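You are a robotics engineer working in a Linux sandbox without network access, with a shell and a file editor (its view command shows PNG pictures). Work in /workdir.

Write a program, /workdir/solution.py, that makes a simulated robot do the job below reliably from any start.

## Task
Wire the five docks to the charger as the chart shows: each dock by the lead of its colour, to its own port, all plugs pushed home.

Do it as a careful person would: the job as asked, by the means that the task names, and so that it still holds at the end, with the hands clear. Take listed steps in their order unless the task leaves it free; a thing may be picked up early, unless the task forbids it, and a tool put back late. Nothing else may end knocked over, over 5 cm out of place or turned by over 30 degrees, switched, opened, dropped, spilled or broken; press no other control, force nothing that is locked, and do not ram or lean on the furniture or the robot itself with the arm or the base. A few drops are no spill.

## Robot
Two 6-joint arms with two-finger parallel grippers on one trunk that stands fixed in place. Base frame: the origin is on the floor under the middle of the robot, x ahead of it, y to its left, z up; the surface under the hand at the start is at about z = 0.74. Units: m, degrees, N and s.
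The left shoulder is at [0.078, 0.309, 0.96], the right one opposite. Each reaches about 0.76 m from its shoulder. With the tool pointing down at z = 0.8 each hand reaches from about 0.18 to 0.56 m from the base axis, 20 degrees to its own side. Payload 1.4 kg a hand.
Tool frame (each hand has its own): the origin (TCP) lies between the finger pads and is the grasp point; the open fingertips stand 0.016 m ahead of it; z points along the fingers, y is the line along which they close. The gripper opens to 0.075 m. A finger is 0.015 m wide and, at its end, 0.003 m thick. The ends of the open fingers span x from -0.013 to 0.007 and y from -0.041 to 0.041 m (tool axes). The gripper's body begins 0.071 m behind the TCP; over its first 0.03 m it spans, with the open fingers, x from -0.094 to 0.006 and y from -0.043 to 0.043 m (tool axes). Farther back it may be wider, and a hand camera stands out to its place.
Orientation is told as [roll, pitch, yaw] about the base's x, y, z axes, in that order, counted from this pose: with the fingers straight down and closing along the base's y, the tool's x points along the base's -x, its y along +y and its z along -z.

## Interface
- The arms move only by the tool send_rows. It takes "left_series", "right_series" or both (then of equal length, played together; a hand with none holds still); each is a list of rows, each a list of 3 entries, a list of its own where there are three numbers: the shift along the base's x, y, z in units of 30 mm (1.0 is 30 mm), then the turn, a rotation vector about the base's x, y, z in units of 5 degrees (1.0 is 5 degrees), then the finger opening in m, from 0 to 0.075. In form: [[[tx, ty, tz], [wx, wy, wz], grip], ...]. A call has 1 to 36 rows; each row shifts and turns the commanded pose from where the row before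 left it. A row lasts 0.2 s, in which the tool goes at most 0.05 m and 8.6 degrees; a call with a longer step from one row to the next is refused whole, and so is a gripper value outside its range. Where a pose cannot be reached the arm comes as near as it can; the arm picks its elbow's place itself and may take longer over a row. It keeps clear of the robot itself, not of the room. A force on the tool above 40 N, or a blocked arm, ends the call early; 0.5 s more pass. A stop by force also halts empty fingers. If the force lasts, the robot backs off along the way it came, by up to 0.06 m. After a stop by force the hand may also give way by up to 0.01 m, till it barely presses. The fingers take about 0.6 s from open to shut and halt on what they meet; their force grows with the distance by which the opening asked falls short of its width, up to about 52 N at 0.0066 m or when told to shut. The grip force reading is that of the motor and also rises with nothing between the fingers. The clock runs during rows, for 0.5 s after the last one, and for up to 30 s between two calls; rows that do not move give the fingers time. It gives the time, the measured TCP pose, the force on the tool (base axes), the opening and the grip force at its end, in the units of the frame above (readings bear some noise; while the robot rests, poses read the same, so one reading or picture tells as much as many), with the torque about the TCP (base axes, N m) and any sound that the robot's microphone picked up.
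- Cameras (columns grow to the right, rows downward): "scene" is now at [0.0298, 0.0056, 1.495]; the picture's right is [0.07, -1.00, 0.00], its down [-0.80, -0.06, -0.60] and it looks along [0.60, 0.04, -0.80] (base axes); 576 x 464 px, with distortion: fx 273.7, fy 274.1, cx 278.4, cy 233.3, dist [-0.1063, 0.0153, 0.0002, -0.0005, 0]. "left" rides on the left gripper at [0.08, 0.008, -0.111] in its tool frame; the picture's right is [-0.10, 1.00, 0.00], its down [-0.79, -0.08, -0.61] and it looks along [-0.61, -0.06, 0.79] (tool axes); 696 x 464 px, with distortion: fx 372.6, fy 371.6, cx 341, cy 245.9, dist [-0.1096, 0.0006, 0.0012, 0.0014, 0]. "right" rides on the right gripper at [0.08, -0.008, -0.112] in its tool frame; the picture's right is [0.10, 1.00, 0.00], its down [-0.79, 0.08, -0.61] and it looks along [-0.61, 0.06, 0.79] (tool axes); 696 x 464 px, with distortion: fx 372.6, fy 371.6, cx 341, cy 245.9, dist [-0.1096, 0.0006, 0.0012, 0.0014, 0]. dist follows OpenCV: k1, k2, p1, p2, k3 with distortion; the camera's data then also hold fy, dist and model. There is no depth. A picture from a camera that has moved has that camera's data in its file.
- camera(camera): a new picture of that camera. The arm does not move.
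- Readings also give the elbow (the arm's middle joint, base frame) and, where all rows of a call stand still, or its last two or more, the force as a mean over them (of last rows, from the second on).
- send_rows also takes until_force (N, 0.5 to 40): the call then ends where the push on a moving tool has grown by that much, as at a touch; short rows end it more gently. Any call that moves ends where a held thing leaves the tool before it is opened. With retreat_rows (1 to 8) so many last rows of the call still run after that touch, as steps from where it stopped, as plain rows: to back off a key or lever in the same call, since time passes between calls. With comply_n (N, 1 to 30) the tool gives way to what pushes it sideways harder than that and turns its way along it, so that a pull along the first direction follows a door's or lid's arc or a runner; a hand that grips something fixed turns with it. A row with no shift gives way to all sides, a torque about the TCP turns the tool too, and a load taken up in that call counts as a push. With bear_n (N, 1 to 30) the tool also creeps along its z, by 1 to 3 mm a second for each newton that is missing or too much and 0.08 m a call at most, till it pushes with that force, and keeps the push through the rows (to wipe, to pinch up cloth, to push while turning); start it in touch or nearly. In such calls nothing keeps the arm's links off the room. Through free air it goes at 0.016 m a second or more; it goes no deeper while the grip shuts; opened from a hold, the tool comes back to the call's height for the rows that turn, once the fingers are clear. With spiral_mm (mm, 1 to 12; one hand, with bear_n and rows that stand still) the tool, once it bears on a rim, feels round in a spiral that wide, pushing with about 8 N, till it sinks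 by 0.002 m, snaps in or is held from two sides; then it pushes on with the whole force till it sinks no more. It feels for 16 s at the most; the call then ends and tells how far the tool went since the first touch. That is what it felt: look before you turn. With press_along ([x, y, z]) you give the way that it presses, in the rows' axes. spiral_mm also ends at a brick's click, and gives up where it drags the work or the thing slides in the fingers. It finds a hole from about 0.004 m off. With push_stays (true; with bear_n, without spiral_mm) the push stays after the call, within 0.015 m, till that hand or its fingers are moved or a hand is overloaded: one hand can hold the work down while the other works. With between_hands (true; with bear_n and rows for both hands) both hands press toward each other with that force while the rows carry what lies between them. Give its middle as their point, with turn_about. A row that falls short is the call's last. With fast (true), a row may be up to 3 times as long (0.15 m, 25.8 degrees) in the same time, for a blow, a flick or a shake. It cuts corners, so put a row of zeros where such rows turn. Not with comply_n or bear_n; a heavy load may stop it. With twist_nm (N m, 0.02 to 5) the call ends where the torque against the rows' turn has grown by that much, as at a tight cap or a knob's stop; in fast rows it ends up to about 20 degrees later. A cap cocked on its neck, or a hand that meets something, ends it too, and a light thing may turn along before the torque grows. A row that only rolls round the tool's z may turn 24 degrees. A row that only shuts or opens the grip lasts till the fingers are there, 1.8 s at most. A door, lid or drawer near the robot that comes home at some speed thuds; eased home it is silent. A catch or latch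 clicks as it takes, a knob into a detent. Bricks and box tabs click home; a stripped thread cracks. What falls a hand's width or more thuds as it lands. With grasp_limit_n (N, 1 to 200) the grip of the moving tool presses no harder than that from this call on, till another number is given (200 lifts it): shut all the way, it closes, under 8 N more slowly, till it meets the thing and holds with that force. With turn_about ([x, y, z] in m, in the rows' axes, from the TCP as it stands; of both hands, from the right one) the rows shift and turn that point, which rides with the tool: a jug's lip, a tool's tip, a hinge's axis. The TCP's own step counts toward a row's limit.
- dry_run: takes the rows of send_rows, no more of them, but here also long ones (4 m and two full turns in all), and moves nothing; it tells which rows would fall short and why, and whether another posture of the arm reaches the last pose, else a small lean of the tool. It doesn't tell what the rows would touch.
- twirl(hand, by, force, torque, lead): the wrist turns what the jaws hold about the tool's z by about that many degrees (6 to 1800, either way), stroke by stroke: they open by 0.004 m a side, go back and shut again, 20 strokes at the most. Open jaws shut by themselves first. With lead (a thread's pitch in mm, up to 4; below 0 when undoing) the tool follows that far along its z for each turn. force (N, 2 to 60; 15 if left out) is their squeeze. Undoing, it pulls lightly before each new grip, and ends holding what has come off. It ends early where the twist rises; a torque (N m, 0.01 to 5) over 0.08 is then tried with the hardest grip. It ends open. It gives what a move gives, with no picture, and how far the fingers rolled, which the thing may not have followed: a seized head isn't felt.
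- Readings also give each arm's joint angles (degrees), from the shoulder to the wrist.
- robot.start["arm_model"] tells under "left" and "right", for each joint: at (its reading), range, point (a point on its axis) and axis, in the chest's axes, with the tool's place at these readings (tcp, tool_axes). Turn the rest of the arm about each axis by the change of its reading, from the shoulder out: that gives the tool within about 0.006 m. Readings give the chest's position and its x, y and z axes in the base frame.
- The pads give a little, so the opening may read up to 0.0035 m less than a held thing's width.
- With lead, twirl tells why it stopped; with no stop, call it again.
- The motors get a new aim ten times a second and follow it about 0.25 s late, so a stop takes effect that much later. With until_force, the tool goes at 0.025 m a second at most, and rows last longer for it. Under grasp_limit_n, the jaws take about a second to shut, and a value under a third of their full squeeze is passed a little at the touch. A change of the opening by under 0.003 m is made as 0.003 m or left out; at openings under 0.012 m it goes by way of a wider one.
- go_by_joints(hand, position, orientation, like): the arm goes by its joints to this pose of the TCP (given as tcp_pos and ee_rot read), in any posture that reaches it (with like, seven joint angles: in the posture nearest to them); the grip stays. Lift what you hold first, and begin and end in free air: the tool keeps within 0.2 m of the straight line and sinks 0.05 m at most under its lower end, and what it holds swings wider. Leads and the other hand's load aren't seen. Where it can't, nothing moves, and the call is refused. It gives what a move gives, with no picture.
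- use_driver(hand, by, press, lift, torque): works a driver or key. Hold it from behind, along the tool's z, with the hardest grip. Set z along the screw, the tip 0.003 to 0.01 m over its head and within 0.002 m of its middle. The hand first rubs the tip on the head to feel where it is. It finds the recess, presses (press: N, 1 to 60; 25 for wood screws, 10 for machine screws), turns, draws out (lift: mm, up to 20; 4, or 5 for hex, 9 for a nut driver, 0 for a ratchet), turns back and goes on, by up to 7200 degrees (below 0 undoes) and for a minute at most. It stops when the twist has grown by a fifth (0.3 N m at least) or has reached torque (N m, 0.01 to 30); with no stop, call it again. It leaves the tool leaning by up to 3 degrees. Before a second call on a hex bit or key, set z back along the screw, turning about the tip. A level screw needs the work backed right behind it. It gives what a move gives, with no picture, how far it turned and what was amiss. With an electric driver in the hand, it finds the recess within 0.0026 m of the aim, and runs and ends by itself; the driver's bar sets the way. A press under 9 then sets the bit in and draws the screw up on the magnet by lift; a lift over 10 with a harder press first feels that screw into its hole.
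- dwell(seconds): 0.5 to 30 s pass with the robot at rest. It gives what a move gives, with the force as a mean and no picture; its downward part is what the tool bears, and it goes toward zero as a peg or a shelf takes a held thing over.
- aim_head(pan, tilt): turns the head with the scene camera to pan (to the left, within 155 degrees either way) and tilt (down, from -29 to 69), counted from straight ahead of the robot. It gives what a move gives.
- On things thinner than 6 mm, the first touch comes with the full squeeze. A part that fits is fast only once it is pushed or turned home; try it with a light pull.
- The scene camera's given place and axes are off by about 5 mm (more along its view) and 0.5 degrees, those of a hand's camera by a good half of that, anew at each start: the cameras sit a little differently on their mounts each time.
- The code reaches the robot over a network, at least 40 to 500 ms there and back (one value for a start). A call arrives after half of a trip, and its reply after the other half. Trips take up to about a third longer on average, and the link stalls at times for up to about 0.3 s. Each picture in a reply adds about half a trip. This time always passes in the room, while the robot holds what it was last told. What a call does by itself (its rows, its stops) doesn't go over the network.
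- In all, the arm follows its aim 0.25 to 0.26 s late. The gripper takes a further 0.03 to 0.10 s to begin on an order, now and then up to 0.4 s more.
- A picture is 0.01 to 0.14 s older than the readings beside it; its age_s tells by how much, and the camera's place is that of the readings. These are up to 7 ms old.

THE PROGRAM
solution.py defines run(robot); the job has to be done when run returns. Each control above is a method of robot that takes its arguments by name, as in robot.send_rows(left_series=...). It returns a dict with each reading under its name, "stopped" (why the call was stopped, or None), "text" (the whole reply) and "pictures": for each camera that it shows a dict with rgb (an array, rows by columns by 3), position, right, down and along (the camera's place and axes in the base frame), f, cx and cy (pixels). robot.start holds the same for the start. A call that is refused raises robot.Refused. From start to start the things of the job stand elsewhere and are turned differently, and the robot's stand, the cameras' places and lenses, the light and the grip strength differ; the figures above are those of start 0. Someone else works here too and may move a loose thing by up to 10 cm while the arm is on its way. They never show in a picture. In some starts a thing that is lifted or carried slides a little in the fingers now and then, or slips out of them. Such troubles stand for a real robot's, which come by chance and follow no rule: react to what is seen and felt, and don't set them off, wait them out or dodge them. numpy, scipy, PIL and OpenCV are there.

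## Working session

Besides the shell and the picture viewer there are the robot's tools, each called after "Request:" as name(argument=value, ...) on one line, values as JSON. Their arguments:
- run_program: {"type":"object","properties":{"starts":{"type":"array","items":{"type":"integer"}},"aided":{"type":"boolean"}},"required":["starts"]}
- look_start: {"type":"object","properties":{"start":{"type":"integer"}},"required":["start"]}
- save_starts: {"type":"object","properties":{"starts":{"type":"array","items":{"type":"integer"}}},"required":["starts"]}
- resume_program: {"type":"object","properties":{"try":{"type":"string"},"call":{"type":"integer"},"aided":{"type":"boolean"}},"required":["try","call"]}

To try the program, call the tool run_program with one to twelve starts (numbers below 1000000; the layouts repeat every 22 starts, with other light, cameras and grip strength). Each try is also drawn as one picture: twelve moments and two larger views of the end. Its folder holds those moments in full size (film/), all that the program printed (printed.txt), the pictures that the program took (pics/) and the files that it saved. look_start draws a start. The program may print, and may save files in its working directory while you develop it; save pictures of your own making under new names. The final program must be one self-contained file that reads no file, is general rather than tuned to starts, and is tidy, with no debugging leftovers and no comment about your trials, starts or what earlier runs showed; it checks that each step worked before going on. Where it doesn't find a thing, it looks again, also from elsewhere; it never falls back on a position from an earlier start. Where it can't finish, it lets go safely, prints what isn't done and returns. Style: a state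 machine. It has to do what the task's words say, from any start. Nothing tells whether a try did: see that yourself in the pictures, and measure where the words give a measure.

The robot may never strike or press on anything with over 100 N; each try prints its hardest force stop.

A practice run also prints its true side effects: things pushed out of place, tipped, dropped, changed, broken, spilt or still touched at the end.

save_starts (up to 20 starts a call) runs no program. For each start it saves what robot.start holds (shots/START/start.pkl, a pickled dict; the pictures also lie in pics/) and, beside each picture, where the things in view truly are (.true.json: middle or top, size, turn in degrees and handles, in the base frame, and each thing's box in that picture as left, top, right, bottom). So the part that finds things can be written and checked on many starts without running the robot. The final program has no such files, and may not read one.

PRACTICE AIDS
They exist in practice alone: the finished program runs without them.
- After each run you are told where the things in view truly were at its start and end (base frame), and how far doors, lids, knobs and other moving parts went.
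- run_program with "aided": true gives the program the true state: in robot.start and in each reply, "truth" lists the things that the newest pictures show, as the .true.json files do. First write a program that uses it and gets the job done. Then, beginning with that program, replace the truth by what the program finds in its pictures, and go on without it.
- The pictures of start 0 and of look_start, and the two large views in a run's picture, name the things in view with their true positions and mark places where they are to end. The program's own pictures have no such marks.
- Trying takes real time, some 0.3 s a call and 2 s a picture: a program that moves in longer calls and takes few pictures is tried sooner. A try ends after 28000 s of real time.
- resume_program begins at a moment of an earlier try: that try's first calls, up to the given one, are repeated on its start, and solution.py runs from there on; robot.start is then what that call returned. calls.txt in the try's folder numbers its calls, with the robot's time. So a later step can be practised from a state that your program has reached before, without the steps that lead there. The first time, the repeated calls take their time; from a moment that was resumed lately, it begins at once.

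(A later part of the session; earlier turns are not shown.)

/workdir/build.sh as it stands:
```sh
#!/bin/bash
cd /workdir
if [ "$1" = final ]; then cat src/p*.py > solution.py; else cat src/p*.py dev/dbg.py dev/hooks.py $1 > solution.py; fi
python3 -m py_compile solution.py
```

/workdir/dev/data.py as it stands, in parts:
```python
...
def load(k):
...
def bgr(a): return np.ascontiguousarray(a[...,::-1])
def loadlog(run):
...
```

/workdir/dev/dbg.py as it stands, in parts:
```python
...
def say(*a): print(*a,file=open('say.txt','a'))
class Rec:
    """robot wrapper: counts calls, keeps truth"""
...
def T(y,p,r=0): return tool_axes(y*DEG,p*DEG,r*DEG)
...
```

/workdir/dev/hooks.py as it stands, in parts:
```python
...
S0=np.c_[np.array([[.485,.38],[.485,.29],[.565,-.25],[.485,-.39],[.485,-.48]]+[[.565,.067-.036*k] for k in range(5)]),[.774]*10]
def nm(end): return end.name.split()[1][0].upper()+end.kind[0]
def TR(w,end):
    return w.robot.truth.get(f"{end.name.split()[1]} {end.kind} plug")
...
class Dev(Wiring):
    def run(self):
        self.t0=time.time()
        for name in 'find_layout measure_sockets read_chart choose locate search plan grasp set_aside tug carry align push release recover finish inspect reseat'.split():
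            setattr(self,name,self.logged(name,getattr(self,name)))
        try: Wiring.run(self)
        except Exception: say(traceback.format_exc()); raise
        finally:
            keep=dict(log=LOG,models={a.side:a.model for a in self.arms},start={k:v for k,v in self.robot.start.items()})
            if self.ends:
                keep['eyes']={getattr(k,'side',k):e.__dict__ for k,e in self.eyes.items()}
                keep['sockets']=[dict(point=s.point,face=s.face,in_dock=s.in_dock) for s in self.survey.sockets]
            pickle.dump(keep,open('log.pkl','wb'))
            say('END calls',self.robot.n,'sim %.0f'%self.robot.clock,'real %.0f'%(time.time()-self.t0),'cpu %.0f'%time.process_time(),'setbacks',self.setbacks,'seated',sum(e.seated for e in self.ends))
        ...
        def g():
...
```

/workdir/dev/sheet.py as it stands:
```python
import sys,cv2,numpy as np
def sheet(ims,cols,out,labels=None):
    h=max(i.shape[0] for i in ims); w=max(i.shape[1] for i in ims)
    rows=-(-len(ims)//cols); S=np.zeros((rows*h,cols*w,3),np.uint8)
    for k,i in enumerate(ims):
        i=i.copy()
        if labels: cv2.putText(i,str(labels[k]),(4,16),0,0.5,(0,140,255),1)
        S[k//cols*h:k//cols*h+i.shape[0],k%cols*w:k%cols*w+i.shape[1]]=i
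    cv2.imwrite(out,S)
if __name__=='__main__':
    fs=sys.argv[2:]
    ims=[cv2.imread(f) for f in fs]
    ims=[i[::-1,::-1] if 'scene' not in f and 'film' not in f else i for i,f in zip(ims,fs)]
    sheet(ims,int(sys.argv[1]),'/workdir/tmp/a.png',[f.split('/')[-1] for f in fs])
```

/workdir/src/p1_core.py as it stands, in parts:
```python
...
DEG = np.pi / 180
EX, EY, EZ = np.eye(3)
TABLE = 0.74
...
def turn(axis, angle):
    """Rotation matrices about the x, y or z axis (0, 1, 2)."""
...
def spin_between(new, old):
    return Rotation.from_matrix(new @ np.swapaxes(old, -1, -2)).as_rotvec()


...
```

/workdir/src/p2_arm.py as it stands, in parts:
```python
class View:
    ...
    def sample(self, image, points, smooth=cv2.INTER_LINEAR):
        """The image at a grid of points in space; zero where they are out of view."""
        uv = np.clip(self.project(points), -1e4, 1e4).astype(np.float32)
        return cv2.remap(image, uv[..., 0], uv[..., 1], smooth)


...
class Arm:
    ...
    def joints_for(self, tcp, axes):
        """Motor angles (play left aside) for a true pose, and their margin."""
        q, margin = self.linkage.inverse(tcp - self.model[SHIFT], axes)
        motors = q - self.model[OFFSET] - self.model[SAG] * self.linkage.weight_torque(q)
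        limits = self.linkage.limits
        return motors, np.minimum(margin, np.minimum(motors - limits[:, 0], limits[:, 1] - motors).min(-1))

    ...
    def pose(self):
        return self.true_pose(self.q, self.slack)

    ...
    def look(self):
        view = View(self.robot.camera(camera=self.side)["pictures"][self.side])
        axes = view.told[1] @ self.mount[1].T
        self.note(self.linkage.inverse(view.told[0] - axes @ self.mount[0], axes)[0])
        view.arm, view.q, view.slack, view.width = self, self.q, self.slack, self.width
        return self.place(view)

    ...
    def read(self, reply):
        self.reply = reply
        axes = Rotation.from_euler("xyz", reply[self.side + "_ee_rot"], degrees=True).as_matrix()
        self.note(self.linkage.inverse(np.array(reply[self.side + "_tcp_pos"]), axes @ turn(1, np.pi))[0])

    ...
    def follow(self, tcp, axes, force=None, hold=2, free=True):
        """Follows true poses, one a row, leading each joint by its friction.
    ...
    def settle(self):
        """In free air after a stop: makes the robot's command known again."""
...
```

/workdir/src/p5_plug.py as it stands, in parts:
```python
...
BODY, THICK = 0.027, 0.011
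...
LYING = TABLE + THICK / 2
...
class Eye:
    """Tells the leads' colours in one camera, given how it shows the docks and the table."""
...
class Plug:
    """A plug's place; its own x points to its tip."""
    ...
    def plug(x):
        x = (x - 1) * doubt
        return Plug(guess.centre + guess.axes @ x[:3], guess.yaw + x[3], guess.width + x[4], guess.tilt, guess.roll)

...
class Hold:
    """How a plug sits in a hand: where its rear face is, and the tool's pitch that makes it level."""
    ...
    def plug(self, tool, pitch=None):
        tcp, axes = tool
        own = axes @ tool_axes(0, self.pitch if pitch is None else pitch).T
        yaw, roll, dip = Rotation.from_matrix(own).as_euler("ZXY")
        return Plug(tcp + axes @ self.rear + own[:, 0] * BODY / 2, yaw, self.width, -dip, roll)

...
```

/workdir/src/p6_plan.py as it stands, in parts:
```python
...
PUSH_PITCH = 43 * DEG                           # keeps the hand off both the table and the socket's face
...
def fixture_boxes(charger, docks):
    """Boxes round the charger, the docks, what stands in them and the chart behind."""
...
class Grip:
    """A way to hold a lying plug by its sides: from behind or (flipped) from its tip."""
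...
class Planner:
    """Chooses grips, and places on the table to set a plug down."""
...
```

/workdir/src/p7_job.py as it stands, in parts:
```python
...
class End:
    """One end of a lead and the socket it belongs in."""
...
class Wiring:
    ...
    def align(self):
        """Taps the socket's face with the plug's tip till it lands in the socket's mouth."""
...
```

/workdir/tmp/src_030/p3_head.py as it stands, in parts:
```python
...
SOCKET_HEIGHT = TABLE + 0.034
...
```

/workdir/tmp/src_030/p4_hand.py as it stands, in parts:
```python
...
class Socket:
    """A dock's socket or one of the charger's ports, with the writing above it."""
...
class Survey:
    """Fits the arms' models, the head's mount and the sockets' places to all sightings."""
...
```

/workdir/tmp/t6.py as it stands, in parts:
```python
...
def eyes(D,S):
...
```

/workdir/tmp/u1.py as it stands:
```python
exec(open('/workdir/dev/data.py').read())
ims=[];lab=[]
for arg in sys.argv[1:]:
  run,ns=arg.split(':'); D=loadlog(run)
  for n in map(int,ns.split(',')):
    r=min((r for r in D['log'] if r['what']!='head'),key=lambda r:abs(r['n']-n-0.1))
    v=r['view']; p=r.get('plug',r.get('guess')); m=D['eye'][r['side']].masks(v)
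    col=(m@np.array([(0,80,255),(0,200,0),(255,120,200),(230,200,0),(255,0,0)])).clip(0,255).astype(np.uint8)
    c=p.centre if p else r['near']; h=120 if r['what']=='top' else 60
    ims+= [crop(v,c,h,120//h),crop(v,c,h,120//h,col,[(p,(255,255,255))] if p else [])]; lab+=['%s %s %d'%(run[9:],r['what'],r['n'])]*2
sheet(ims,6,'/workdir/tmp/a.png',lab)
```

```bash
cd /workdir && python3 dev/brief.py 031_start6 | cut -c1-300 | sed -n '1,24p'; echo; python3 dev/brief.py 031_start7 0 700| cut -c1-700
```

```text
 socket err 3.0 [5, 4, 7, 6, 6, 5, 6, 7, 7, 5]
Rs #54 at [0.418 -0.246] yaw -100 w 11.1 ttilt -2 FLANKED grip right 0 flip stage [0.36 -0.27] -60 low 0.02 0.0122
Rs #66 at [0.361 -0.274] yaw -63 w 12.0 ttilt -1 grip right 43 low 0.03 0.012 align#76 [0.1 2.4] [1 0.4] push *snap
Ys #88 at [0.338 -0.159] yaw -85 w 12.5 FLANKED PINNED
Ps #90 at [0.47 -0.189] yaw -94 w 12.3 grip right 0 stage [0.39 -0.18] -30 !! SETBACK the fingers closed to 0.0 m on Ps low 0.01 0.0 recover#97 inspect#100 Ps 0.86 inf OUT Ps 0.76 inf OUT
Ps #106 at [0.471 -0.189] yaw -94 w 12.3 grip right 0 stage [0.39 -0.18] -30 !! SETBACK the fingers closed to 0.0 m on Ps low 0.01 0.0 recover#113 inspect#116 Ps 0.86 inf OUT Ps 0.76 inf OUT
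Ps #122 at [0.47 -0.189] yaw -94 w 12.3 tug#124
Ys #136 at [0.338 -0.159] yaw -85 w 12.5 FLANKED PINNED
Ps #138 at [0.415 -0.136] yaw -63 w 12.4 ttilt -5 FLANKED grip right 15 stage [0.45 -0.15] -30 low 0.01 0.012
Ps #150 at [0.447 -0.162] yaw -51 w 12.5 ttilt -2 FLANKED grip right 28 stage [0.45 -0.21] -45 low 0.01 0.012
Ps #162 at [0.449 -0.211] yaw -46 w 12.4 ttilt -2 grip right 43 low 0.02 0.012 align#172 [0.1 -0.3] push *snap
Ys #181 at [0.338 -0.159] yaw -84 w 12.5 FLANKED PINNED
Gf #183 at [0.276 0.265] yaw 89 w 16.2 grip left 0 stage [0.3 0.6] 90 tow low 0.01 0.0161
Ys #198 at [0.338 -0.159] yaw -84 w 12.4 FLANKED PINNED
Bf #200 at [0.482 0.144] yaw 73 w 15.8 FLANKED
Rf #203 at [0.385 -0.012] yaw 69 w 16.3 grip right 43 low 0.03 0.016 align#214 [0.2 2.7] [-0.5 -0.1] push [-0.4 1.1] *snap
Ys #228 at [0.342 -0.159] yaw -88 w 12.3 grip right 0 stage [0.36 -0.18] -30 low 0.01 0.012
Ys #240 at [0.359 -0.187] yaw -44 w 12.1 grip right 43 low 0.03 0.012 align#250 [-0.1 0] push *snap
Bf #259 at [0.482 0.144] yaw 73 w 15.9 FLANKED
Yf #261 at [0.279 0.088] yaw 104 w 16.2 FLANKED PINNED
Pf #264 at [0.53 0.209] yaw 68 w 15.5
Bf #267 at [0.484 0.143] yaw 73 w 16.1 FLANKED tug#269
Bf #281 at [0.429 0.09] yaw 43 w 16.1 grip left 0 stage [0.345 0.57] 75 tow low 0.01 0.016
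Yf #295 at [0.279 0.088] yaw 104 w 16.2 FLANKED PINNED

 socket err 1.3 [6, 7, 8, 7, 6, 6, 8, 8, 7, 6]
Ys #64 at [0.33 -0.054] yaw -114 w 12.8 COVERED FLANKED PINNED
Ps #66 at [0.488 -0.207] yaw -85 w 12.6
Gf #68 at [0.31 0.214] yaw 91 w 16.0 grip left 0 stage [0.3 0.6] 90 tow low 0.01 0.0161
Ys #83 at [0.33 -0.054] yaw -114 w 12.8 COVERED FLANKED PINNED
Ps #85 at [0.487 -0.207] yaw -85 w 12.8
Bf #87 at [0.404 0.317] yaw 90 w 15.5 grip left 28 stage [0.315 0.63] 90 tow low 0.04 0.0161
Ys #102 at [0.329 -0.054] yaw -114 w 12.7 COVERED FLANKED PINNED
Ps #104 at [0.488 -0.207] yaw -85 w 12.7
Rf #106 notseen near [0.35 -0.18] true [0.361, 0.298, 0.748]
Rs #110 at [0.349 -0.188] yaw -87 w 11.2 grip right 0 stage [0.36 -0.21] -30 low 0.01 0.0099
Rs #122 at [0.36 -0.211] yaw -42 w 11.2 grip right 43 low 0.03 0.0099 align#132 [1 3.2] [1.9 -0.1] [1.3 0.7] [3.5 0.2] [-6.2 1.8] [1.4 -3.8] [1.8 0.1] [1.4 0.2] [2.1 0.6] [-5.4 1] [-0.2 -0.3] push [-0.4 -1] STOP r13 r the arm was blocked [2.2 -1] align#169 [1.9 -0.5] [2 -0.1] [3.1 0.3] [-6.9 0.6] [1.4 1.3] [1.8 -1.9] [1.3 -0.6] push [1.1 -3] align#192 [1.5 -2.1] [3 0.4] [1.8 -1.2] [-7.2 0.1] [1.5 0.7] [2 -1.8] [-2.5 1.5] [2.1 0.2] [-2.5 0.7] [-0.2 -0] push [-0 -3.1] align#224 [2.1 2.1] [1.7 1.2] [1.1 -0.4] push [0.9 -4.1] align#235 [-3.2 -6.1] [0.6 1.3] [2.2 -1.3] [-2.4 0.6] [-0.9 0.5] push [-0.7 -0.6] STOP r13 r the arm was blocked [-0.7 0.1] STOP r10 r the arm was blocked [-0.6 0.3] !! SET
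Rs #269 at [0.359 -0.217] yaw -9 w 12.2 grip right 43 low 0.03 0.012 align#279 [-1.1 2.4] [0.4 -0.1] push *snap
Ys #291 at [0.33 -0.054] yaw -114 w 12.6 grip right 0 flip stage [0.39 -0.12] -30 low 0.01 0.0122
Ys #303 at [0.393 -0.127] yaw -47 w 12.1 grip right 43 low 0.04 0.012 align#313 [0.4 0.8] push [0.1 1] STOP r13 r the arm was blocked *snap
Ps #325 at [0.488 -0.208] yaw -86 w 12.6
Rf #327 at [0.314 0.026] yaw 74 w 16.6 FLANKED PINNED
Yf #329 at [0.362 0.105] yaw 63 w 16.5 FLANKED PINNED
Ps #332 at [0.488 -0.208] yaw -85 w 12.7 tug#335
Ps #347 at [0.459 -0.122] yaw -58 w 12.2 grip right 43 low 0.02 0.012 align#357 [1.1 1.1] [0.4 -0.3] push *snap
Rf #369 at [0.314 0.026] yaw 73 w 16.8 FLANKED PINNED
Yf #371 at [0.361 0.105] yaw 63 w 16.4 COVERED FLANKED PINNED
Pf #374 at [0.445 0.272] yaw 79 w 16.5 grip left 43 low 0.02 0.0161 align#384 [1.2 -0] [0.3 0.2] push *snap
Rf #396 at [0.314 0.026] yaw 74 w 16.7 FLANKED PINNED
Yf #398 at [0.361 0.105] yaw 63 w 16.6 COVERED FLANKED PINNED
Rf #401 at [0.314 0.026] yaw 73 w 16.8 FLANKED PINNED grip right 0 stage [0.405 0] 75 low 0.01 0.0161
Rf #414 at [0.399 -0.005] yaw 75 w 16.3 grip right 43 low 0.03 0.0161 align#424 [-1.1 2] [-2 -0.5] [2.2 0.3] [-1.1 -0.2] push *snap
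Yf #442 at [0.361 0.105] yaw 58 w 16.4 FLANKED PINNED
Yf #444 at [0.363 0.105] yaw 58 w 16.5 FLANKED PINNED grip left 0 stage [0.405 0.06] 15 low 0.01 0.0163
Yf #456 at [0.4 0.062] yaw 27 w 16.5 COVERED FLANKED PINNED
Yf #458 at [0.402 0.062] yaw 27 w 16.5 COVERED FLANKED PINNED tug#460
Yf #472 at [0.339 0.01] yaw 65 w 16.5 COVERED FLANKED
Yf #474 at [0.34 0.01] yaw 65 w 16.6 COVERED FLANKED tug#476
Yf #489 at [0.311 -0.162] yaw 14 w 17.2 grip right 0 stage [0.39 -0.03] 15 low 0.01 0.0161
Yf #501 at [0.389 -0.034] yaw 15 w 16.7 ttilt -4 grip left 43 low 0.04 0.0161 align#512 [-0.5 0.7] push *snap
Bs #521 at [0.335 -0.139] yaw -82 w 12.1 grip left 43 low 0.05 0.012 align#531 [0.3 -0.3] push [0.5 0.6] *snap
Bf #542 at [0.305 0.351] yaw 113 w 12.7 FLANKED grip left 0 stage [0.36 0.33] -45 low 0.01 0.0101
Bf #554 at [0.358 0.338] yaw -26 w 13.7 ttilt 1 grip left 43 !! SETBACK Bf does not lie where it was seen low 0.34 0.029 recover#559
Bf #562 at [0.359 0.337] yaw -26 w 13.5 ttilt 1 grip left 0 stage [0.39 0.27] -30 low 0.09 0.0101
Bf #574 at [0.377 0.309] yaw -7 w 11.9 grip left 43 !! SETBACK Bf does not lie where it was seen low 0.38 0.0292 recover#579
Bf #582 at [0.377 0.307] yaw -8 w 11.3 grip left 0 stage [0.435 0.24] -15 low 0.02 0.0099
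Bf #594 at [0.416 0.262] yaw -15 w 10.8 grip left 43 !! SETBACK the fingers closed to 0.0099 m on Bf low 0.02 0.0099 recover#601
Bf #605 at [0.416 0.261] yaw -15 w 11.0 grip left 0 stage [0.435 0.18] -30 low 0.01 0.0099
Bf #617 at [0.434 0.185] yaw -23 w 16.4 ttilt -19 grip left 43 low 0.16 0.0161 align#628 [1.7 3.5] [-0.8 -1.9] [-0.9 -0.9] push [-0.8 -1.6] [0.2 -4.3] align#641 [-0.1 -2.3] [-1.2 -1.5] [1.3 1.5] [-0.2 -1.1] push [-0.2 -1.6] [0.6 -2.9] align#657 [-0.2 -2.7] [0.6 0] push [1.1 1.9] [1.2 1.8] STOP r11 l 40 N [1.2 1.7] align#669 [0.4 6] [-0.6 5.1] [-0.7 0.3] push [-0.8 2.3] align#680 [-0.8 -2] [2.3 3.6] [-2.4 -0.8] [-1.1 -3.2] [1.5 -4.3] [-1.6 4] [0.9 0.5]
```

```bash
cd /workdir && grep -h STOP runs/031_start5/say.txt | head -3; python3 tmp/u1.py 031_start0:237,241,248,252,204,209 031_start2:262,266,356 031_start6:92,96,266 031_start4:182,186,394 ; python3 - <<'E'
exec(open('/workdir/dev/data.py').read())
for run in ['030_start1','030_start3','030_start8','030_start15']+['031_start%d'%k for k in (0,2,4,6,7)]:
    D=loadlog(run); L=D['log']; out=[]
    for a,b in zip(L,L[1:]):
        if a['what']=='low' and b['what']=='hold':
            tcp,axes=b['view'].tool; g,p=b['guess'],b['plug']
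            pitch=np.arccos(-a['view'].tool[1][2,2]); t0,a0=Grip(None,pitch).pose(np.zeros(3),0)
            nom=(-EX*BODY/2-t0)@a0
            d1=a0@((g.rear-tcp)@axes-nom); d2=a0@((p.rear-tcp)@axes-(g.rear-tcp)@axes)
            out.append('%d:z%+.0f land%+.0f,%+.0f fit%+.0f'%(a['n'],(a['plug'].centre[2]-LYING)*1e3,d1[0]*1e3,d1[2]*1e3,d2[2]*1e3))
    print(run,' '.join(out))
E
```

```text
STOP stopped in row 11 (left hand): the force on the tool passed its limit at 40 N (the readings are from after the stop); the commanded pose is now the measured one
STOP stopped in row 11 (left hand): the force on the tool passed its limit at 40 N (the readings are from after the stop); the commanded pose is now the measured one
STOP stopped in row 10 (left hand): the force on the tool passed its limit at 40 N (the readings are from after the stop); the commanded pose is now the measured one
030_start1 72:z+1 land-0,-2 fit-0 96:z+1 land-2,+0 fit-0 163:z+0 land-1,-0 fit-1 196:z+1 land-0,-0 fit-0 227:z+1 land-1,-0 fit-1 247:z-0 land+0,+1 fit-1 277:z+2 land-0,+1 fit+1 296:z+1 land-0,+1 fit+1 321:z+4 land+0,-1 fit+1 343:z+2 land+0,-0 fit+2
030_start3 72:z+0 land-2,-0 fit+0 105:z+1 land-1,+0 fit+3 158:z+1 land-1,+2 fit-0 193:z+1 land-1,+1 fit+0 212:z+2 land-2,+0 fit+1 231:z+0 land+0,-1 fit+0 255:z+1 land-1,+0 fit+1 274:z+2 land+3,+1 fit+1 299:z+1 land+0,+1 fit+1 340:z+4 land+1,+1 fit-0
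030_start8 78:z+1 land-1,-1 fit+6 159:z+1 land-1,-0 fit+2 178:z+1 land-1,-2 fit-0 225:z+3 land+0,+2 fit-0 292:z+2 land+1,+1 fit-0 314:z+2 land-1,+0 fit-2 360:z+2 land-0,-0 fit+0 397:z+2 land-0,+1 fit+1 423:z+2 land+1,+1 fit+0 445:z+3 land-2,-2 fit+1
030_start15 72:z+3 land-1,+0 fit-1 105:z+1 land-1,+0 fit+2 165:z+2 land-3,-2 fit-0 205:z+2 land-1,+0 fit+1 251:z+3 land-0,+0 fit+0 290:z+0 land+0,+0 fit-1 314:z+1 land-1,+0 fit+0 333:z+1 land+1,+1 fit-0 370:z+1 land-0,-0 fit+0 395:z+1 land-0,+2 fit-1
031_start0 72:z+1 land-1,+1 fit+1 106:z+4 land+1,+1 fit+1 125:z-0 land-1,+1 fit+0 172:z+3 land-0,+0 fit+0 191:z+4 land+2,+1 fit+1 211:z-0 land-4,-7 fit-1 291:z+2 land-2,-0 fit+1 310:z+5 land+3,+3 fit+0 341:z+2 land-1,-1 fit+2 363:z+2 land-1,+1 fit+0
031_start2 76:z+1 land-2,+0 fit+3 150:z+1 land-0,-0 fit+1 228:z-2 land-1,-3 fit+6 247:z+3 land-2,+0 fit+4 291:z+4 land-1,+2 fit-0 327:z+2 land+0,+2 fit-0 358:z-4 land-2,-5 fit-5 446:z+2 land-3,-1 fit+0 468:z+3 land+2,-0 fit+2 511:z+3 land-1,-1 fit-0
031_start4 86:z+1 land-0,+1 fit-0 107:z+1 land-1,-0 fit-1 132:z+1 land-0,-1 fit-1 204:z+0 land-1,+2 fit-1 291:z-2 land-1,-1 fit+6 343:z+1 land+0,-0 fit-0 367:z+1 land+1,+0 fit+0 476:z+3 land-1,+2 fit+2 496:z+2 land-1,-0 fit+1
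031_start6 74:z+1 land+0,+1 fit+1 170:z+1 land-0,+0 fit+1 212:z+1 land+0,+1 fit-0 248:z+1 land-0,+1 fit+0 333:z+1 land-2,-1 fit-0 441:z+2 land-1,-2 fit+0 460:z+4 land-1,+0 fit+1 489:z+1 land-0,-1 fit+1 520:z+3 land+1,+0 fit+0
031_start7 130:z+1 land+0,+1 fit+1 277:z+1 land+1,+1 fit+1 311:z+1 land-1,-1 fit-0 355:z+0 land-0,+0 fit+0 382:z+1 land+1,+2 fit-1 422:z+2 land-1,+0 fit+2 510:z+3 land+0,-1 fit+0 529:z+1 land-1,+0 fit+2 625:z+8 land+0,-1 fit+1 724:z+9 land+0,-1 fit+1 772:z+9 land+0,-1 fit+1 872:z+9 land+1,-1 fit+1 958:z+9 land+0,-0 fit-0
```

View /workdir/tmp/a.png

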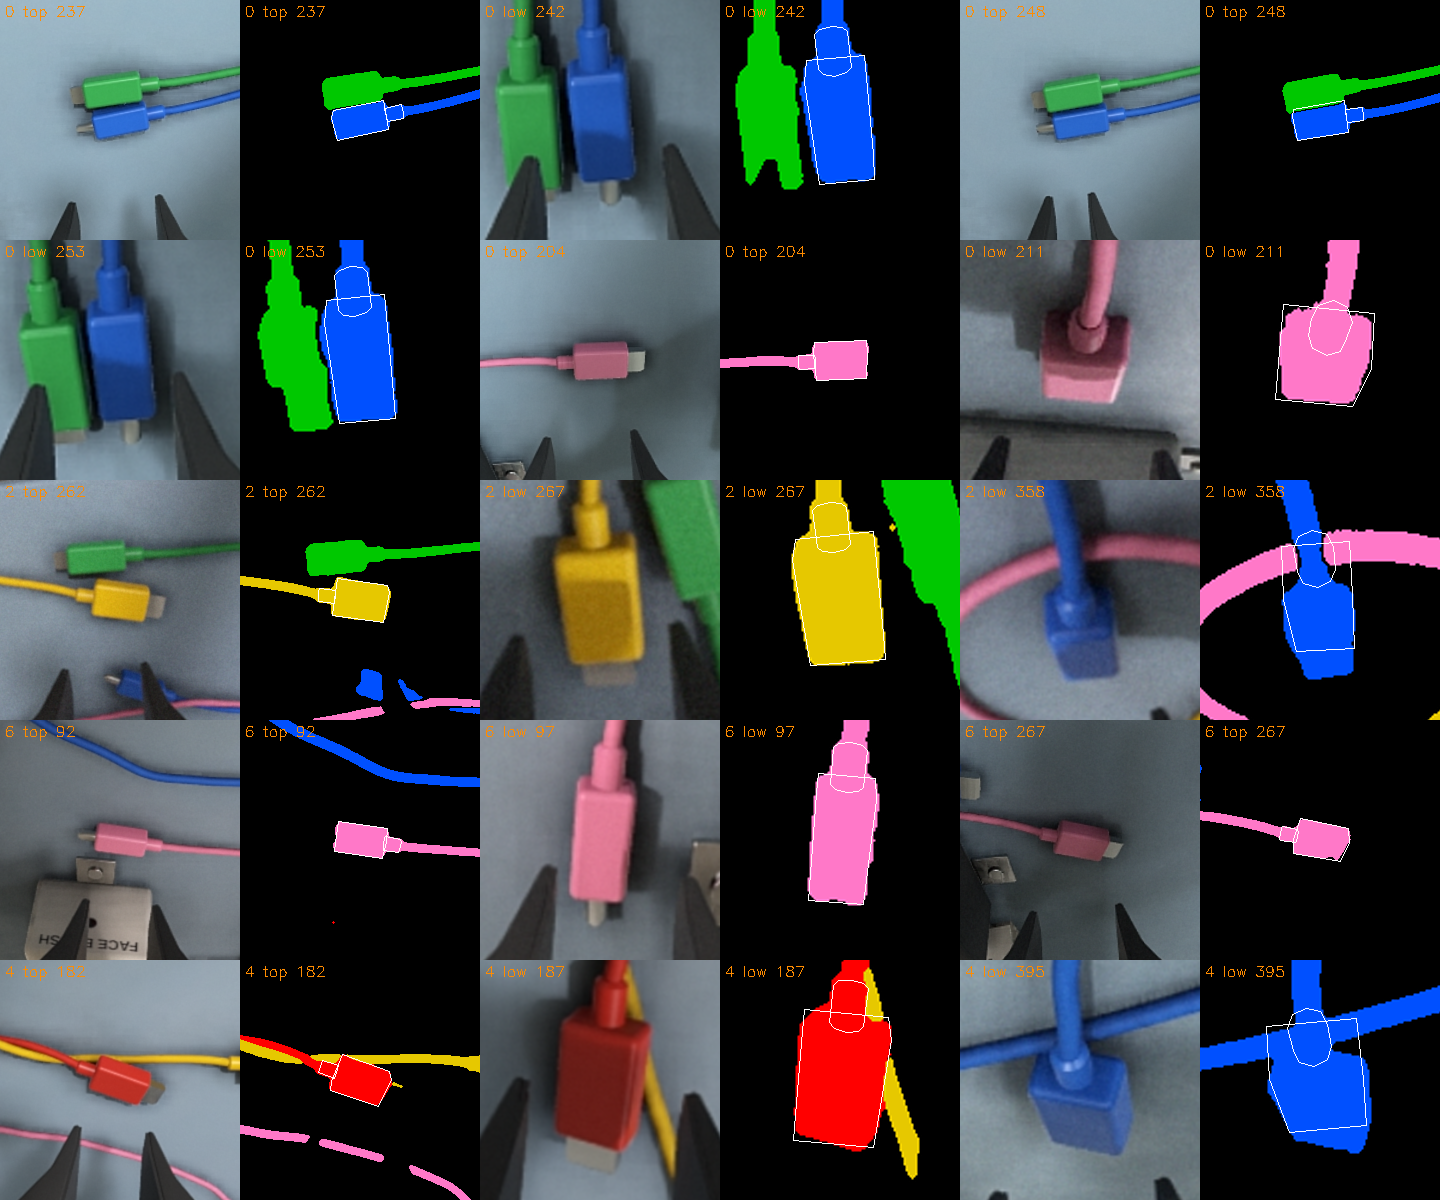

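```bash
cd /workdir && python3 dev/brief.py 031_start5 263 290 -v | sed 's/hold #/\nhold #/g' | cut -c1-200; cat > dev/resume.py <<'E'

def restore(robot,run,n):
    """a Wiring as it stood at call n of a run"""
    D=pickle.load(open(f'/workdir/runs/{run}/log.pkl','rb')); now=robot.start
    R=Rec(robot); R.start=D['start']; R.n=n; w=Dev(R)
    for a in w.arms:
        a.model=D['models'][a.side]; a.read(now); a.slack=np.zeros(6); a.command=a.q.copy(); a.adrift=True
        a.grip=0.0 if a.width<0.02 else a.width
        if 'friction' in D: a.friction.__dict__.update(D['friction'][a.side])
    w.eyes={}
    for k,e in D['eyes'].items():
        eye=Eye.__new__(Eye); eye.__dict__.update(e); w.eyes[{a.side:a for a in w.arms}.get(k,k)]=eye
    w.survey=s=Survey.__new__(Survey); s.sockets=[]
    for d in D['sockets']:
        k=Socket(d['point'],d['in_dock']); k.face=d['face']; s.sockets.append(k)
    s.docks,s.ports=s.sockets[:5],s.sockets[5:]
    h=[r for r in D['log'] if r['what']=='head'][0]['view']; s.mount=np.r_[spin_between(np.eye(3),np.eye(3))+Rotation.from_matrix(h['told'][1].T@h['axes']).as_rotvec(),(h['origin']-h['told'][0])@h['told'][1]]
    feet=np.array([k.point for k in s.sockets])-EZ*(SOCKET_HEIGHT-TABLE)
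    w.fixtures=fixture_boxes(feet[7],feet[:5]); w.planner=Planner(w.arms,w.fixtures)
    P=np.array([k.point for k in s.sockets]); c=P[7]-S0[7]; w.S=S0+np.r_[np.round(c[:2]/.05)*.05,0]
    for lead,(name,port) in enumerate(zip('blue green pink yellow red'.split(),(1,0,3,2,4))):
        f=End(lead,'flat',s.ports[port],f"the {name} lead's charger plug"); m=End(lead,'small',s.docks[lead],f"the {name} lead's dock plug")
        f.other,m.other=m,f; w.ends+=[f,m]
    w.by={nm(e):e for e in w.ends}; w.D=D
    return w
def in_hand(w,name,n):
    r=min((r for r in w.D['log'] if r['what']=='hold'),key=lambda r:abs(r['n']-n)); arm={a.side:a for a in w.arms}[r['view']['arm']]
    p=Plug.__new__(Plug); p.__dict__.update(r['plug']); w.end=w.by[name]; w.end.other.seated=True
    tcp,axes=r['view']['tool']; w.hold=Hold(p,(tcp,axes)); w.hold.pitch=w.hold.first_pitch=np.arccos(-(axes.T@p.axes[:,2])[2])
    w.grip=Grip(arm,PUSH_PITCH); w.rounds=0; w.taken=(arm,tcp,axes); return arm
E
cat > dev/x1.py <<'E'

def run(robot):
    w=restore(robot,'031_start5',265); arm=in_hand(w,'Pf',265); arm.settle()
    w.align(); tcp,axes=w.aim; point=w.end.socket.point
    def show(tag):
        p=w.hold.plug(arm.pose); r=arm.reply
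        say(tag,'F',r['left_contact_force'],'M',r['left_wrist_torque'],'tip',((p.tip-point)*1e3).round(1),'ypr',(np.array([p.yaw,p.tilt,p.roll])/DEG).round(1),'dq',((arm.q-arm.joints_for(tcp+EX*.006,axes)[0])/DEG).round(1),'lag',((arm.command-arm.q)/DEG).round(1))
    show('start'); last=2.5
    for f in (6,10,14,18,21,24,27,30):
        stop=arm.follow(np.array([tcp+EX*.006]*3),np.array([axes]*3),(np.outer(np.linspace(last,f,4)[1:],EX),point),hold=3); last=f
        show(f)
        if stop: break
    arm.look(); say(TR(w,w.end))
E
sed -i "s/keep=dict(log=LOG,/keep=dict(log=LOG,friction={a.side:a.friction.__dict__ for a in self.arms},/" dev/hooks.py; ./build.sh "dev/resume.py dev/x1.py"
```

```text
 carry#263 
hold #265 0.07 [12.8 0.3 3.8] lp 47 tilt -4 true -7 align#265 
hold #268 0.12 [12.8 0.4 3.8] lp 47 tilt 0 true -3 miss [0.8 0.7] true [1 -0 -0.2] shift [1.2 0.4] score 0.81 push#268 
hold #270 0.13 [13.1 0.4 4.1] lp 47 tilt 0 true -3 miss [0.4 1.1] true [4 -0 -0.2] shift [-0.1 -0.3] score 0.82 
hold #272 0.13 [12.9 0.4 3.9] lp 47 tilt -0 true -3 miss [0.4 1.2] true [5 -0 -0.2] shift [-0.1 -0.1] score 0.82 STOP r11 l 40 N 
hold #274 0.13 [12.9 0.4 3.9] lp 47 tilt -2 true -4 miss [0.6 1.3] true [5 -0 0.4] shift [1.2 1.6] score 0.82 align#274 
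hold #277 0.12 [12.5 0.3 3.6] lp 48 tilt 0 true -2 miss [0.6 1.5] true [5 -0 0.2] shift [1.5 0.8] score 0.82 
hold #280 0.14 [12.9 0.4 3.9] lp 48 tilt 0 true -3 miss [0.7 1.1] true [4 -0 -0.2] shift [1.1 0.8] score 0.79 
hold #283 0.17 [13.3 0.2 4.3] lp 47 tilt 1 true -3 miss [0.7 0.9] true [4 -0 -0.2] shift [1.1 0.6] score 0.80 push#283 
hold #285 0.13 [12.7 0.3 3.8] lp 48 tilt 0 true -3 miss [0.6 1.3] true [4 -0 -0.2] shift [0.8 -0.2] score 0.80 
hold #287 0.11 [12.5 0.4 3.5] lp 48 tilt -0 true -3 miss [0.6 1.4] true [5 -0 -0.2] shift [0.7 -0.1] score 0.80 STOP r11 l 40 N 
hold #289 0.12 [12.8 0.3 3.8] lp 48 tilt -2 true -4 miss [0.6 1.2] true [5 -0 0.4] shift [1 1.5] score 0.77 align#289 
hold #292 0.17 [13.2 0.3 4.2] lp 47 tilt 1 true -3 miss [0.7 -0.3] true [5 -0 -0.2] shift [1.1 0.3] score 0.80
```

Request:
resume_program(try="031_start5", call=265, aided=true)

```text
start 5: the program ran to its end; ended at 579 s after 12 calls; force stops 0; side effects: charge pink lead a is still touched; picture: runs/032_start5/film.png
truly, at the start (base frame, m): blue lead middle [0.515, -0.065, 0.743]; blue flat plug middle [0.563, 0.176, 0.745], turned -3.0 degrees; blue small plug middle [0.45, -0.302, 0.745], turned 170.0 degrees; green lead middle [0.35, -0.114, 0.742]; green flat plug middle [0.358, 0.132, 0.745], turned -2.0 degrees; green small plug middle [0.341, -0.359, 0.745], turned 178.0 degrees; pink lead middle [0.504, -0.042, 0.742]; pink flat plug middle [0.515, 0.197, 0.745], turned -5.0 degrees; pink small plug middle [0.491, -0.282, 0.745], turned 169.0 degrees; yellow lead middle [0.407, 0.081, 0.743]; yellow flat plug middle [0.426, 0.322, 0.745], turned -5.0 degrees; yellow small plug middle [0.393, -0.16, 0.745], turned -180.0 degrees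; red lead middle [0.417, -0.061, 0.743]; red flat plug middle [0.433, 0.178, 0.745], turned -3.0 degrees; red small plug middle [0.405, -0.302, 0.745], turned 176.0 degrees; cordless toothbrush middle [0.533, 0.38, 0.883], turned -90.0 degrees
truly, at the end (base frame, m): blue lead middle [0.387, 0.313, 0.744]; blue flat plug middle [0.393, 0.542, 0.745], turned -21.0 degrees; blue small plug middle [0.434, 0.078, 0.745], turned -173.0 degrees; green lead middle [0.367, 0.332, 0.742]; green flat plug middle [0.346, 0.575, 0.745], turned 9.0 degrees; green small plug middle [0.391, 0.089, 0.745], turned -172.0 degrees; pink lead middle [0.428, -0.133, 0.755]; pink flat plug middle [0.547, -0.041, 0.775], turned -90.0 degrees; pink small plug middle [0.551, -0.25, 0.774], turned -90.0 degrees; yellow lead middle [0.44, -0.191, 0.758]; yellow flat plug middle [0.551, -0.005, 0.774], turned -90.0 degrees; yellow small plug middle [0.471, -0.39, 0.774], turned -91.0 degrees; red lead middle [0.451, -0.273, 0.762]; red flat plug middle [0.551, -0.077, 0.775], turned -89.0 degrees; red small plug middle [0.47, -0.479, 0.774], turned -92.0 degrees; cordless face brush middle [0.613, -0.25, 0.865], turned -90.0 degrees
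```

```bash
cd /workdir && cat runs/032_start5/say.txt | cut -c1-260
```

```text
    hold #269 0.13 [12.8  0.3  3.9] lp 48 tilt -1 true -3
      miss [1.  0.5] true [ 1.   1.  -0.2] shift [0.9 0.7] score 0.79
start F [-11.7, 7.1, 2.2] M [-0.03, -0.13, 0.14] tip [1.9 1.8 1.7] ypr [-0.1 -0.6  0. ] dq [-0.1 -1.1  1.8 -0.8 -0.1  0. ] lag [ 0.9  1.6 -2.2 -1.4 -0.6  0.4]
6 F [-15.2, 6.9, 3.8] M [0.01, 0.02, 0.14] tip [4.5 2.5 2.5] ypr [-0.  -1.   0.7] dq [ 0.1 -0.5  0.1  0.9 -0.3  0.3] lag [ 2.   1.2 -2.4 -6.1 -1.8  0.1]
10 F [-20.3, 8.2, 3.6] M [-0.02, 0.05, 0.08] tip [6.4 2.7 3.4] ypr [ 0.2 -0.8  0.5] dq [ 0.3 -0.4 -0.1  0.7 -0.5  0.2] lag [  2.6   0.7  -3.  -11.5  -3.5  -0.5]
14 F [-22.5, 7.3, 3.9] M [-0.01, 0.19, 0.06] tip [7.9 4.2 3.9] ypr [ 0.4 -0.6  0.5] dq [ 0.4 -0.4 -0.   0.5 -0.6  0.3] lag [  3.6   0.3  -3.4 -15.3  -5.2  -0.5]
18 F [-23.9, 7.0, 3.9] M [0.03, 0.53, 0.0] tip [9.4 4.4 4.6] ypr [ 0.4 -0.2  0.4] dq [ 0.5 -0.5  0.2 -0.1 -0.8  0.5] lag [  3.7  -0.1  -4.4 -18.6  -6.9  -0.5]
21 F [-31.6, 13.0, 2.3] M [-0.24, 0.28, 0.0] tip [11.   5.2  5.2] ypr [0.7 0.  0.5] dq [ 0.5 -0.3 -0.1 -0.1 -1.1  0.4] lag [  4.4  -0.6  -5.3 -19.8  -8.1  -0.4]
24 F [-28.5, 4.7, 4.5] M [-0.05, 0.52, -0.01] tip [12.1  6.   5.8] ypr [0.9 0.1 0.5] dq [ 0.6 -0.3 -0.3 -0.  -1.2  0.4] lag [  5.1  -1.   -4.  -24.   -9.3  -0.3]
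STOP stopped in row 6 (left hand): the arm was blocked; the commanded pose is now the measured one
27 F [-2.1, -0.4, -1.5] M [-0.05, 0.07, 0.01] tip [8.6 4.4 2.8] ypr [ 0.4 -0.4  0.5] dq [ 0.1 -0.3  0.1  0.  -0.5  0.3] lag [0. 0. 0. 0. 0. 0.]
{'name': 'pink flat plug', 'centre': [0.547, -0.041, 0.775], 'size': [0.017, 0.011, 0.046], 'yaw': -90.0, 'tilt': 87, 'foot_top_z': [0.768, 0.782]}
```

```bash
cd /workdir && cat > dev/x1.py <<'E'

def run(robot):
    w=restore(robot,'031_start5',265); arm=in_hand(w,'Pf',265); arm.settle()
    w.align(); tcp,axes=w.aim; point=w.end.socket.point
    def show(tag):
        arm.look(); t=TR(w,w.end)
        p=w.hold.plug(arm.pose); r=arm.reply
        say(tag,'F',r['left_contact_force'],'M',r['left_wrist_torque'],'tip',((p.tip-point)*1e3).round(1),'ypr',(np.array([p.yaw,p.tilt,p.roll])/DEG).round(1),'lag',((arm.command-arm.q)/DEG).round(1),t['centre'],t['yaw'],t['tilt']-90)
    show('start'); last=2.5
    for f,a in ((10,0),(16,0),(16,3),(16,6),(16,9),(19,9),(19,6),(19,3),(22,6),(22,9),(22,3),(24,6)):
        R=turn(1,-a*DEG)
        stop=arm.follow(np.array([point+R@(tcp-point)+EX*.006]*3),np.array([R@axes]*3),(np.outer(np.linspace(last,f,4)[1:],EX),point),hold=3); last=f
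        show((f,a))
        if stop or arm.heard: break
E
./build.sh "dev/resume.py dev/x1.py"
```

```text
(no output)
```

Request:
resume_program(try="031_start5", call=265, aided=true)

```text
start 5: the program ran to its end; ended at 572 s after 11 calls; force stops 0; side effects: charge pink lead a is still touched; picture: runs/033_start5/film.png
truly, at the start (base frame, m): blue lead middle [0.515, -0.065, 0.743]; blue flat plug middle [0.563, 0.176, 0.745], turned -3.0 degrees; blue small plug middle [0.45, -0.302, 0.745], turned 170.0 degrees; green lead middle [0.35, -0.114, 0.742]; green flat plug middle [0.358, 0.132, 0.745], turned -2.0 degrees; green small plug middle [0.341, -0.359, 0.745], turned 178.0 degrees; pink lead middle [0.504, -0.042, 0.742]; pink flat plug middle [0.515, 0.197, 0.745], turned -5.0 degrees; pink small plug middle [0.491, -0.282, 0.745], turned 169.0 degrees; yellow lead middle [0.407, 0.081, 0.743]; yellow flat plug middle [0.426, 0.322, 0.745], turned -5.0 degrees; yellow small plug middle [0.393, -0.16, 0.745], turned -180.0 degrees; red lead middle [0.417, -0.061, 0.743]; red flat plug middle [0.433, 0.178, 0.745], turned -3.0 degrees; red small plug middle [0.405, -0.302, 0.745], turned 176.0 degrees; cordless toothbrush middle [0.533, 0.38, 0.883], turned -90.0 degrees
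truly, at the end (base frame, m): blue lead middle [0.387, 0.313, 0.744]; blue flat plug middle [0.393, 0.542, 0.745], turned -21.0 degrees; blue small plug middle [0.434, 0.078, 0.745], turned -173.0 degrees; green lead middle [0.367, 0.332, 0.742]; green flat plug middle [0.346, 0.575, 0.745], turned 9.0 degrees; green small plug middle [0.391, 0.089, 0.745], turned -172.0 degrees; pink lead middle [0.428, -0.133, 0.754]; pink flat plug middle [0.546, -0.041, 0.774], turned -91.0 degrees; pink small plug middle [0.551, -0.25, 0.774], turned -90.0 degrees; yellow lead middle [0.44, -0.191, 0.758]; yellow flat plug middle [0.551, -0.005, 0.774], turned -90.0 degrees; yellow small plug middle [0.471, -0.39, 0.774], turned -91.0 degrees; red lead middle [0.451, -0.273, 0.762]; red flat plug middle [0.551, -0.077, 0.775], turned -89.0 degrees; red small plug middle [0.47, -0.479, 0.774], turned -92.0 degrees; cordless face brush middle [0.613, -0.25, 0.865], turned -90.0 degrees
```

```bash
cd /workdir && cat runs/033_start5/say.txt | cut -c1-260
```

```text
    hold #269 0.13 [12.7  0.4  3.8] lp 49 tilt -1 true -4
      miss [0.9 0.5] true [ 1.  -0.  -0.6] shift [0.9 0.4] score 0.81
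start F [-11.5, 6.9, 3.2] M [-0.05, -0.12, 0.08] tip [2.  1.7 1.4] ypr [ 0.  -1.2  0.1] lag [ 1.   1.4 -1.8 -1.9 -0.6  0.5] [0.543, -0.041, 0.775] -90.0 -4
(10, 0) F [-21.0, 9.4, 3.4] M [-0.06, 0.03, 0.12] tip [6.3 3.4 2.9] ypr [-0.  -1.1  0.7] lag [ 2.9  0.8 -3.4 -9.5 -3.6  0.3] [0.544, -0.041, 0.776] -91.0 -4
(16, 0) F [-26.2, 11.2, 2.9] M [-0.15, 0.23, 0.0] tip [9.  3.8 4.4] ypr [ 0.3 -0.6  0.5] lag [  3.3   0.   -4.4 -16.8  -6.1  -0.7] [0.546, -0.041, 0.775] -91.0 -4
STOP stopped in row 6 (left hand): the arm was blocked; the commanded pose is now the measured one
(16, 3) F [1.9, -1.6, 0.2] M [-0.11, 0.07, -0.06] tip [6.5 3.4 0.7] ypr [0.  1.2 0.8] lag [ 0.1 -0.  -0.   0.  -0.1  0.1] [0.546, -0.041, 0.774] -91.0 -1
```

```bash
cd /workdir && cat > dev/x1.py <<'E'

def run(robot):
    w=restore(robot,'031_start5',265); arm=in_hand(w,'Pf',265); arm.settle()
    w.align(); tcp,axes=w.aim; point=w.end.socket.point
    def show(tag):
        arm.look(); t=TR(w,w.end)
        p=w.hold.plug(arm.pose); r=arm.reply
        say(tag,'F',r['left_contact_force'],'M',r['left_wrist_torque'],'tip',((p.tip-point)*1e3).round(1),'ypr',(np.array([p.yaw,p.tilt,p.roll])/DEG).round(1),'lag',((arm.command-arm.q)/DEG).round(1),t['centre'],t['yaw'],t['tilt']-90)
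    show('start'); last=2.5
    for f,a in ((24,0),(27,0),(30,0),(33,0),(36,0),(24,4),(27,4),(30,4),(33,4),(36,4)):
        R=turn(1,-a*DEG); F=np.r_[np.linspace(.25,1,8),1,1]*f
        stop=arm.follow(np.array([point+R@(tcp-point)+EX*.006]*len(F)),np.array([R@axes]*len(F)),(np.outer(F,EX),point),hold=0)
        show((f,a))
        if arm.heard: break
        if not stop: F=np.array([.7,.4,.1,0])*f; arm.follow(np.array([point+R@(tcp-point)+EX*.006]*len(F)),np.array([R@axes]*len(F)),(np.outer(F,EX),point),hold=0)
E
./build.sh "dev/resume.py dev/x1.py"
```

```text
(no output)
```

Request:
resume_program(try="031_start5", call=265, aided=true)

```text
start 5: the program ran to its end; ended at 583 s after 16 calls; force stops 0; side effects: charge pink lead a is still touched; picture: runs/034_start5/film.png
truly, at the start (base frame, m): blue lead middle [0.515, -0.065, 0.743]; blue flat plug middle [0.563, 0.176, 0.745], turned -3.0 degrees; blue small plug middle [0.45, -0.302, 0.745], turned 170.0 degrees; green lead middle [0.35, -0.114, 0.742]; green flat plug middle [0.358, 0.132, 0.745], turned -2.0 degrees; green small plug middle [0.341, -0.359, 0.745], turned 178.0 degrees; pink lead middle [0.504, -0.042, 0.742]; pink flat plug middle [0.515, 0.197, 0.745], turned -5.0 degrees; pink small plug middle [0.491, -0.282, 0.745], turned 169.0 degrees; yellow lead middle [0.407, 0.081, 0.743]; yellow flat plug middle [0.426, 0.322, 0.745], turned -5.0 degrees; yellow small plug middle [0.393, -0.16, 0.745], turned -180.0 degrees; red lead middle [0.417, -0.061, 0.743]; red flat plug middle [0.433, 0.178, 0.745], turned -3.0 degrees; red small plug middle [0.405, -0.302, 0.745], turned 176.0 degrees; cordless toothbrush middle [0.533, 0.38, 0.883], turned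 -90.0 degrees
truly, at the end (base frame, m): blue lead middle [0.387, 0.313, 0.744]; blue flat plug middle [0.393, 0.542, 0.745], turned -21.0 degrees; blue small plug middle [0.434, 0.078, 0.745], turned -173.0 degrees; green lead middle [0.367, 0.332, 0.742]; green flat plug middle [0.346, 0.575, 0.745], turned 9.0 degrees; green small plug middle [0.391, 0.089, 0.745], turned -172.0 degrees; pink lead middle [0.43, -0.134, 0.754]; pink flat plug middle [0.551, -0.041, 0.774], turned -90.0 degrees; pink small plug middle [0.551, -0.25, 0.774], turned -90.0 degrees; yellow lead middle [0.44, -0.191, 0.758]; yellow flat plug middle [0.551, -0.005, 0.774], turned -90.0 degrees; yellow small plug middle [0.471, -0.39, 0.774], turned -91.0 degrees; red lead middle [0.451, -0.273, 0.761]; red flat plug middle [0.551, -0.077, 0.775], turned -89.0 degrees; red small plug middle [0.47, -0.479, 0.774], turned -92.0 degrees; cordless face brush middle [0.613, -0.25, 0.865], turned -90.0 degrees
```

```bash
cd /workdir && cat runs/034_start5/say.txt | cut -c1-260
```

```text
    hold #269 0.14 [13.1  0.4  4.1] lp 47 tilt 1 true -2
      miss [1.2 0.6] true [1.  0.6 0.2] shift [1.  0.8] score 0.79
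    hold #272 0.11 [12.6  0.3  3.7] lp 48 tilt -1 true -3
      miss [-2.   1.6] true [ 0.  -2.4  0.8] shift [1.3 0.6] score 0.77
    hold #275 0.12 [12.8  0.4  3.8] lp 48 tilt -0 true -3
      miss [-0.2  0.4] true [ 1.  -1.  -0.2] shift [1.1 0.6] score 0.78
start F [-13.0, 7.5, 3.3] M [-0.06, -0.07, 0.12] tip [2.3 0.8 1.5] ypr [-0.  -0.4  0.4] lag [ 1.2  1.3 -1.3 -2.4 -0.4  0.5] [0.543, -0.042, 0.775] -90.0 -3
(24, 0) F [-32.6, 5.5, 2.7] M [0.05, 0.4, 0.18] tip [12.8  6.9  5.9] ypr [0.3 0.5 0.8] lag [  6.2  -0.7  -6.2 -24.2  -9.6   0.1] [0.547, -0.041, 0.775] -91.0 -3
STOP stopped in row 11 (left hand): the arm was blocked; the commanded pose is now the measured one
HEARD snap
(27, 0) F [-2.7, 0.5, -1.9] M [0.01, -0.03, 0.04] tip [10.2  1.4  1.6] ypr [ 0.2  0.6 -0.3] lag [ 0.  -0.1 -0.   0.1 -0.2 -0. ] [0.551, -0.041, 0.774] -90.0 -1
```

```bash
cd /workdir && python3 dev/brief.py 031_start6 295 360 | cut -c1-200 | head -8; ls runs/031_start6/pics | sed -n '1,3p'; ls runs/031_start6/pics/*.png | wc -l; cat > tmp/u8.py <<'E'
exec(open('/workdir/dev/data.py').read())
# head views: RUN:n,n
ims=[];lab=[]
for arg in sys.argv[1:]:
  run,ns=arg.split(':'); D=loadlog(run)
  for n in map(int,ns.split(',')):
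    r=min((r for r in D['log'] if r['what']=='head'),key=lambda r:abs(r['n']-n)); v=r['view']
    xs,ys=np.meshgrid(np.arange(0.66,0.14,-0.0018),np.arange(0.74,-0.56,-0.0018),indexing='ij')
    im=v.sample(v.rgb,np.stack([xs,ys,0*xs+LYING],-1),cv2.INTER_CUBIC); im=(im.astype(np.float32)*150/np.median(im)).clip(0,255).astype(np.uint8)
    ims.append(bgr(im)); lab.append('%s %d'%(run,r['n']))
sheet(ims,2,'/workdir/tmp/a.png',lab)
E
python3 tmp/u8.py 031_start6:64,340 031_start4:378,390,510,530 031_start7:521,542
```

```text
Yf #295 at [0.279 0.088] yaw 104 w 16.2 FLANKED PINNED
Pf #297 at [0.53 0.205] yaw 72 w 15.6
Yf #300 at [0.279 0.088] yaw 104 w 16.2 FLANKED PINNED grip right 0 stage [0.315 0.03] 105 low 0.01 0.0162
Yf #313 at [0.32 0.032] yaw 61 w 17.5 ttilt 6 FLANKED grip right 0 stage [0.375 0.03] 90 low 0.02 0.0162
Yf #325 at [0.377 0.028] yaw 63 w 16.4 grip right 43 low 0.02 0.016 align#335 [0.4 3.8] [-1 0.2] push *snap
Pf #347 at [0.529 0.205] yaw 72 w 15.6
Pf #349 at [0.53 0.205] yaw 72 w 15.8 tug#351 !! SETBACK no free piece of the cord shows recover#353
000_left.json
000_left.png
000_right.json
177
```

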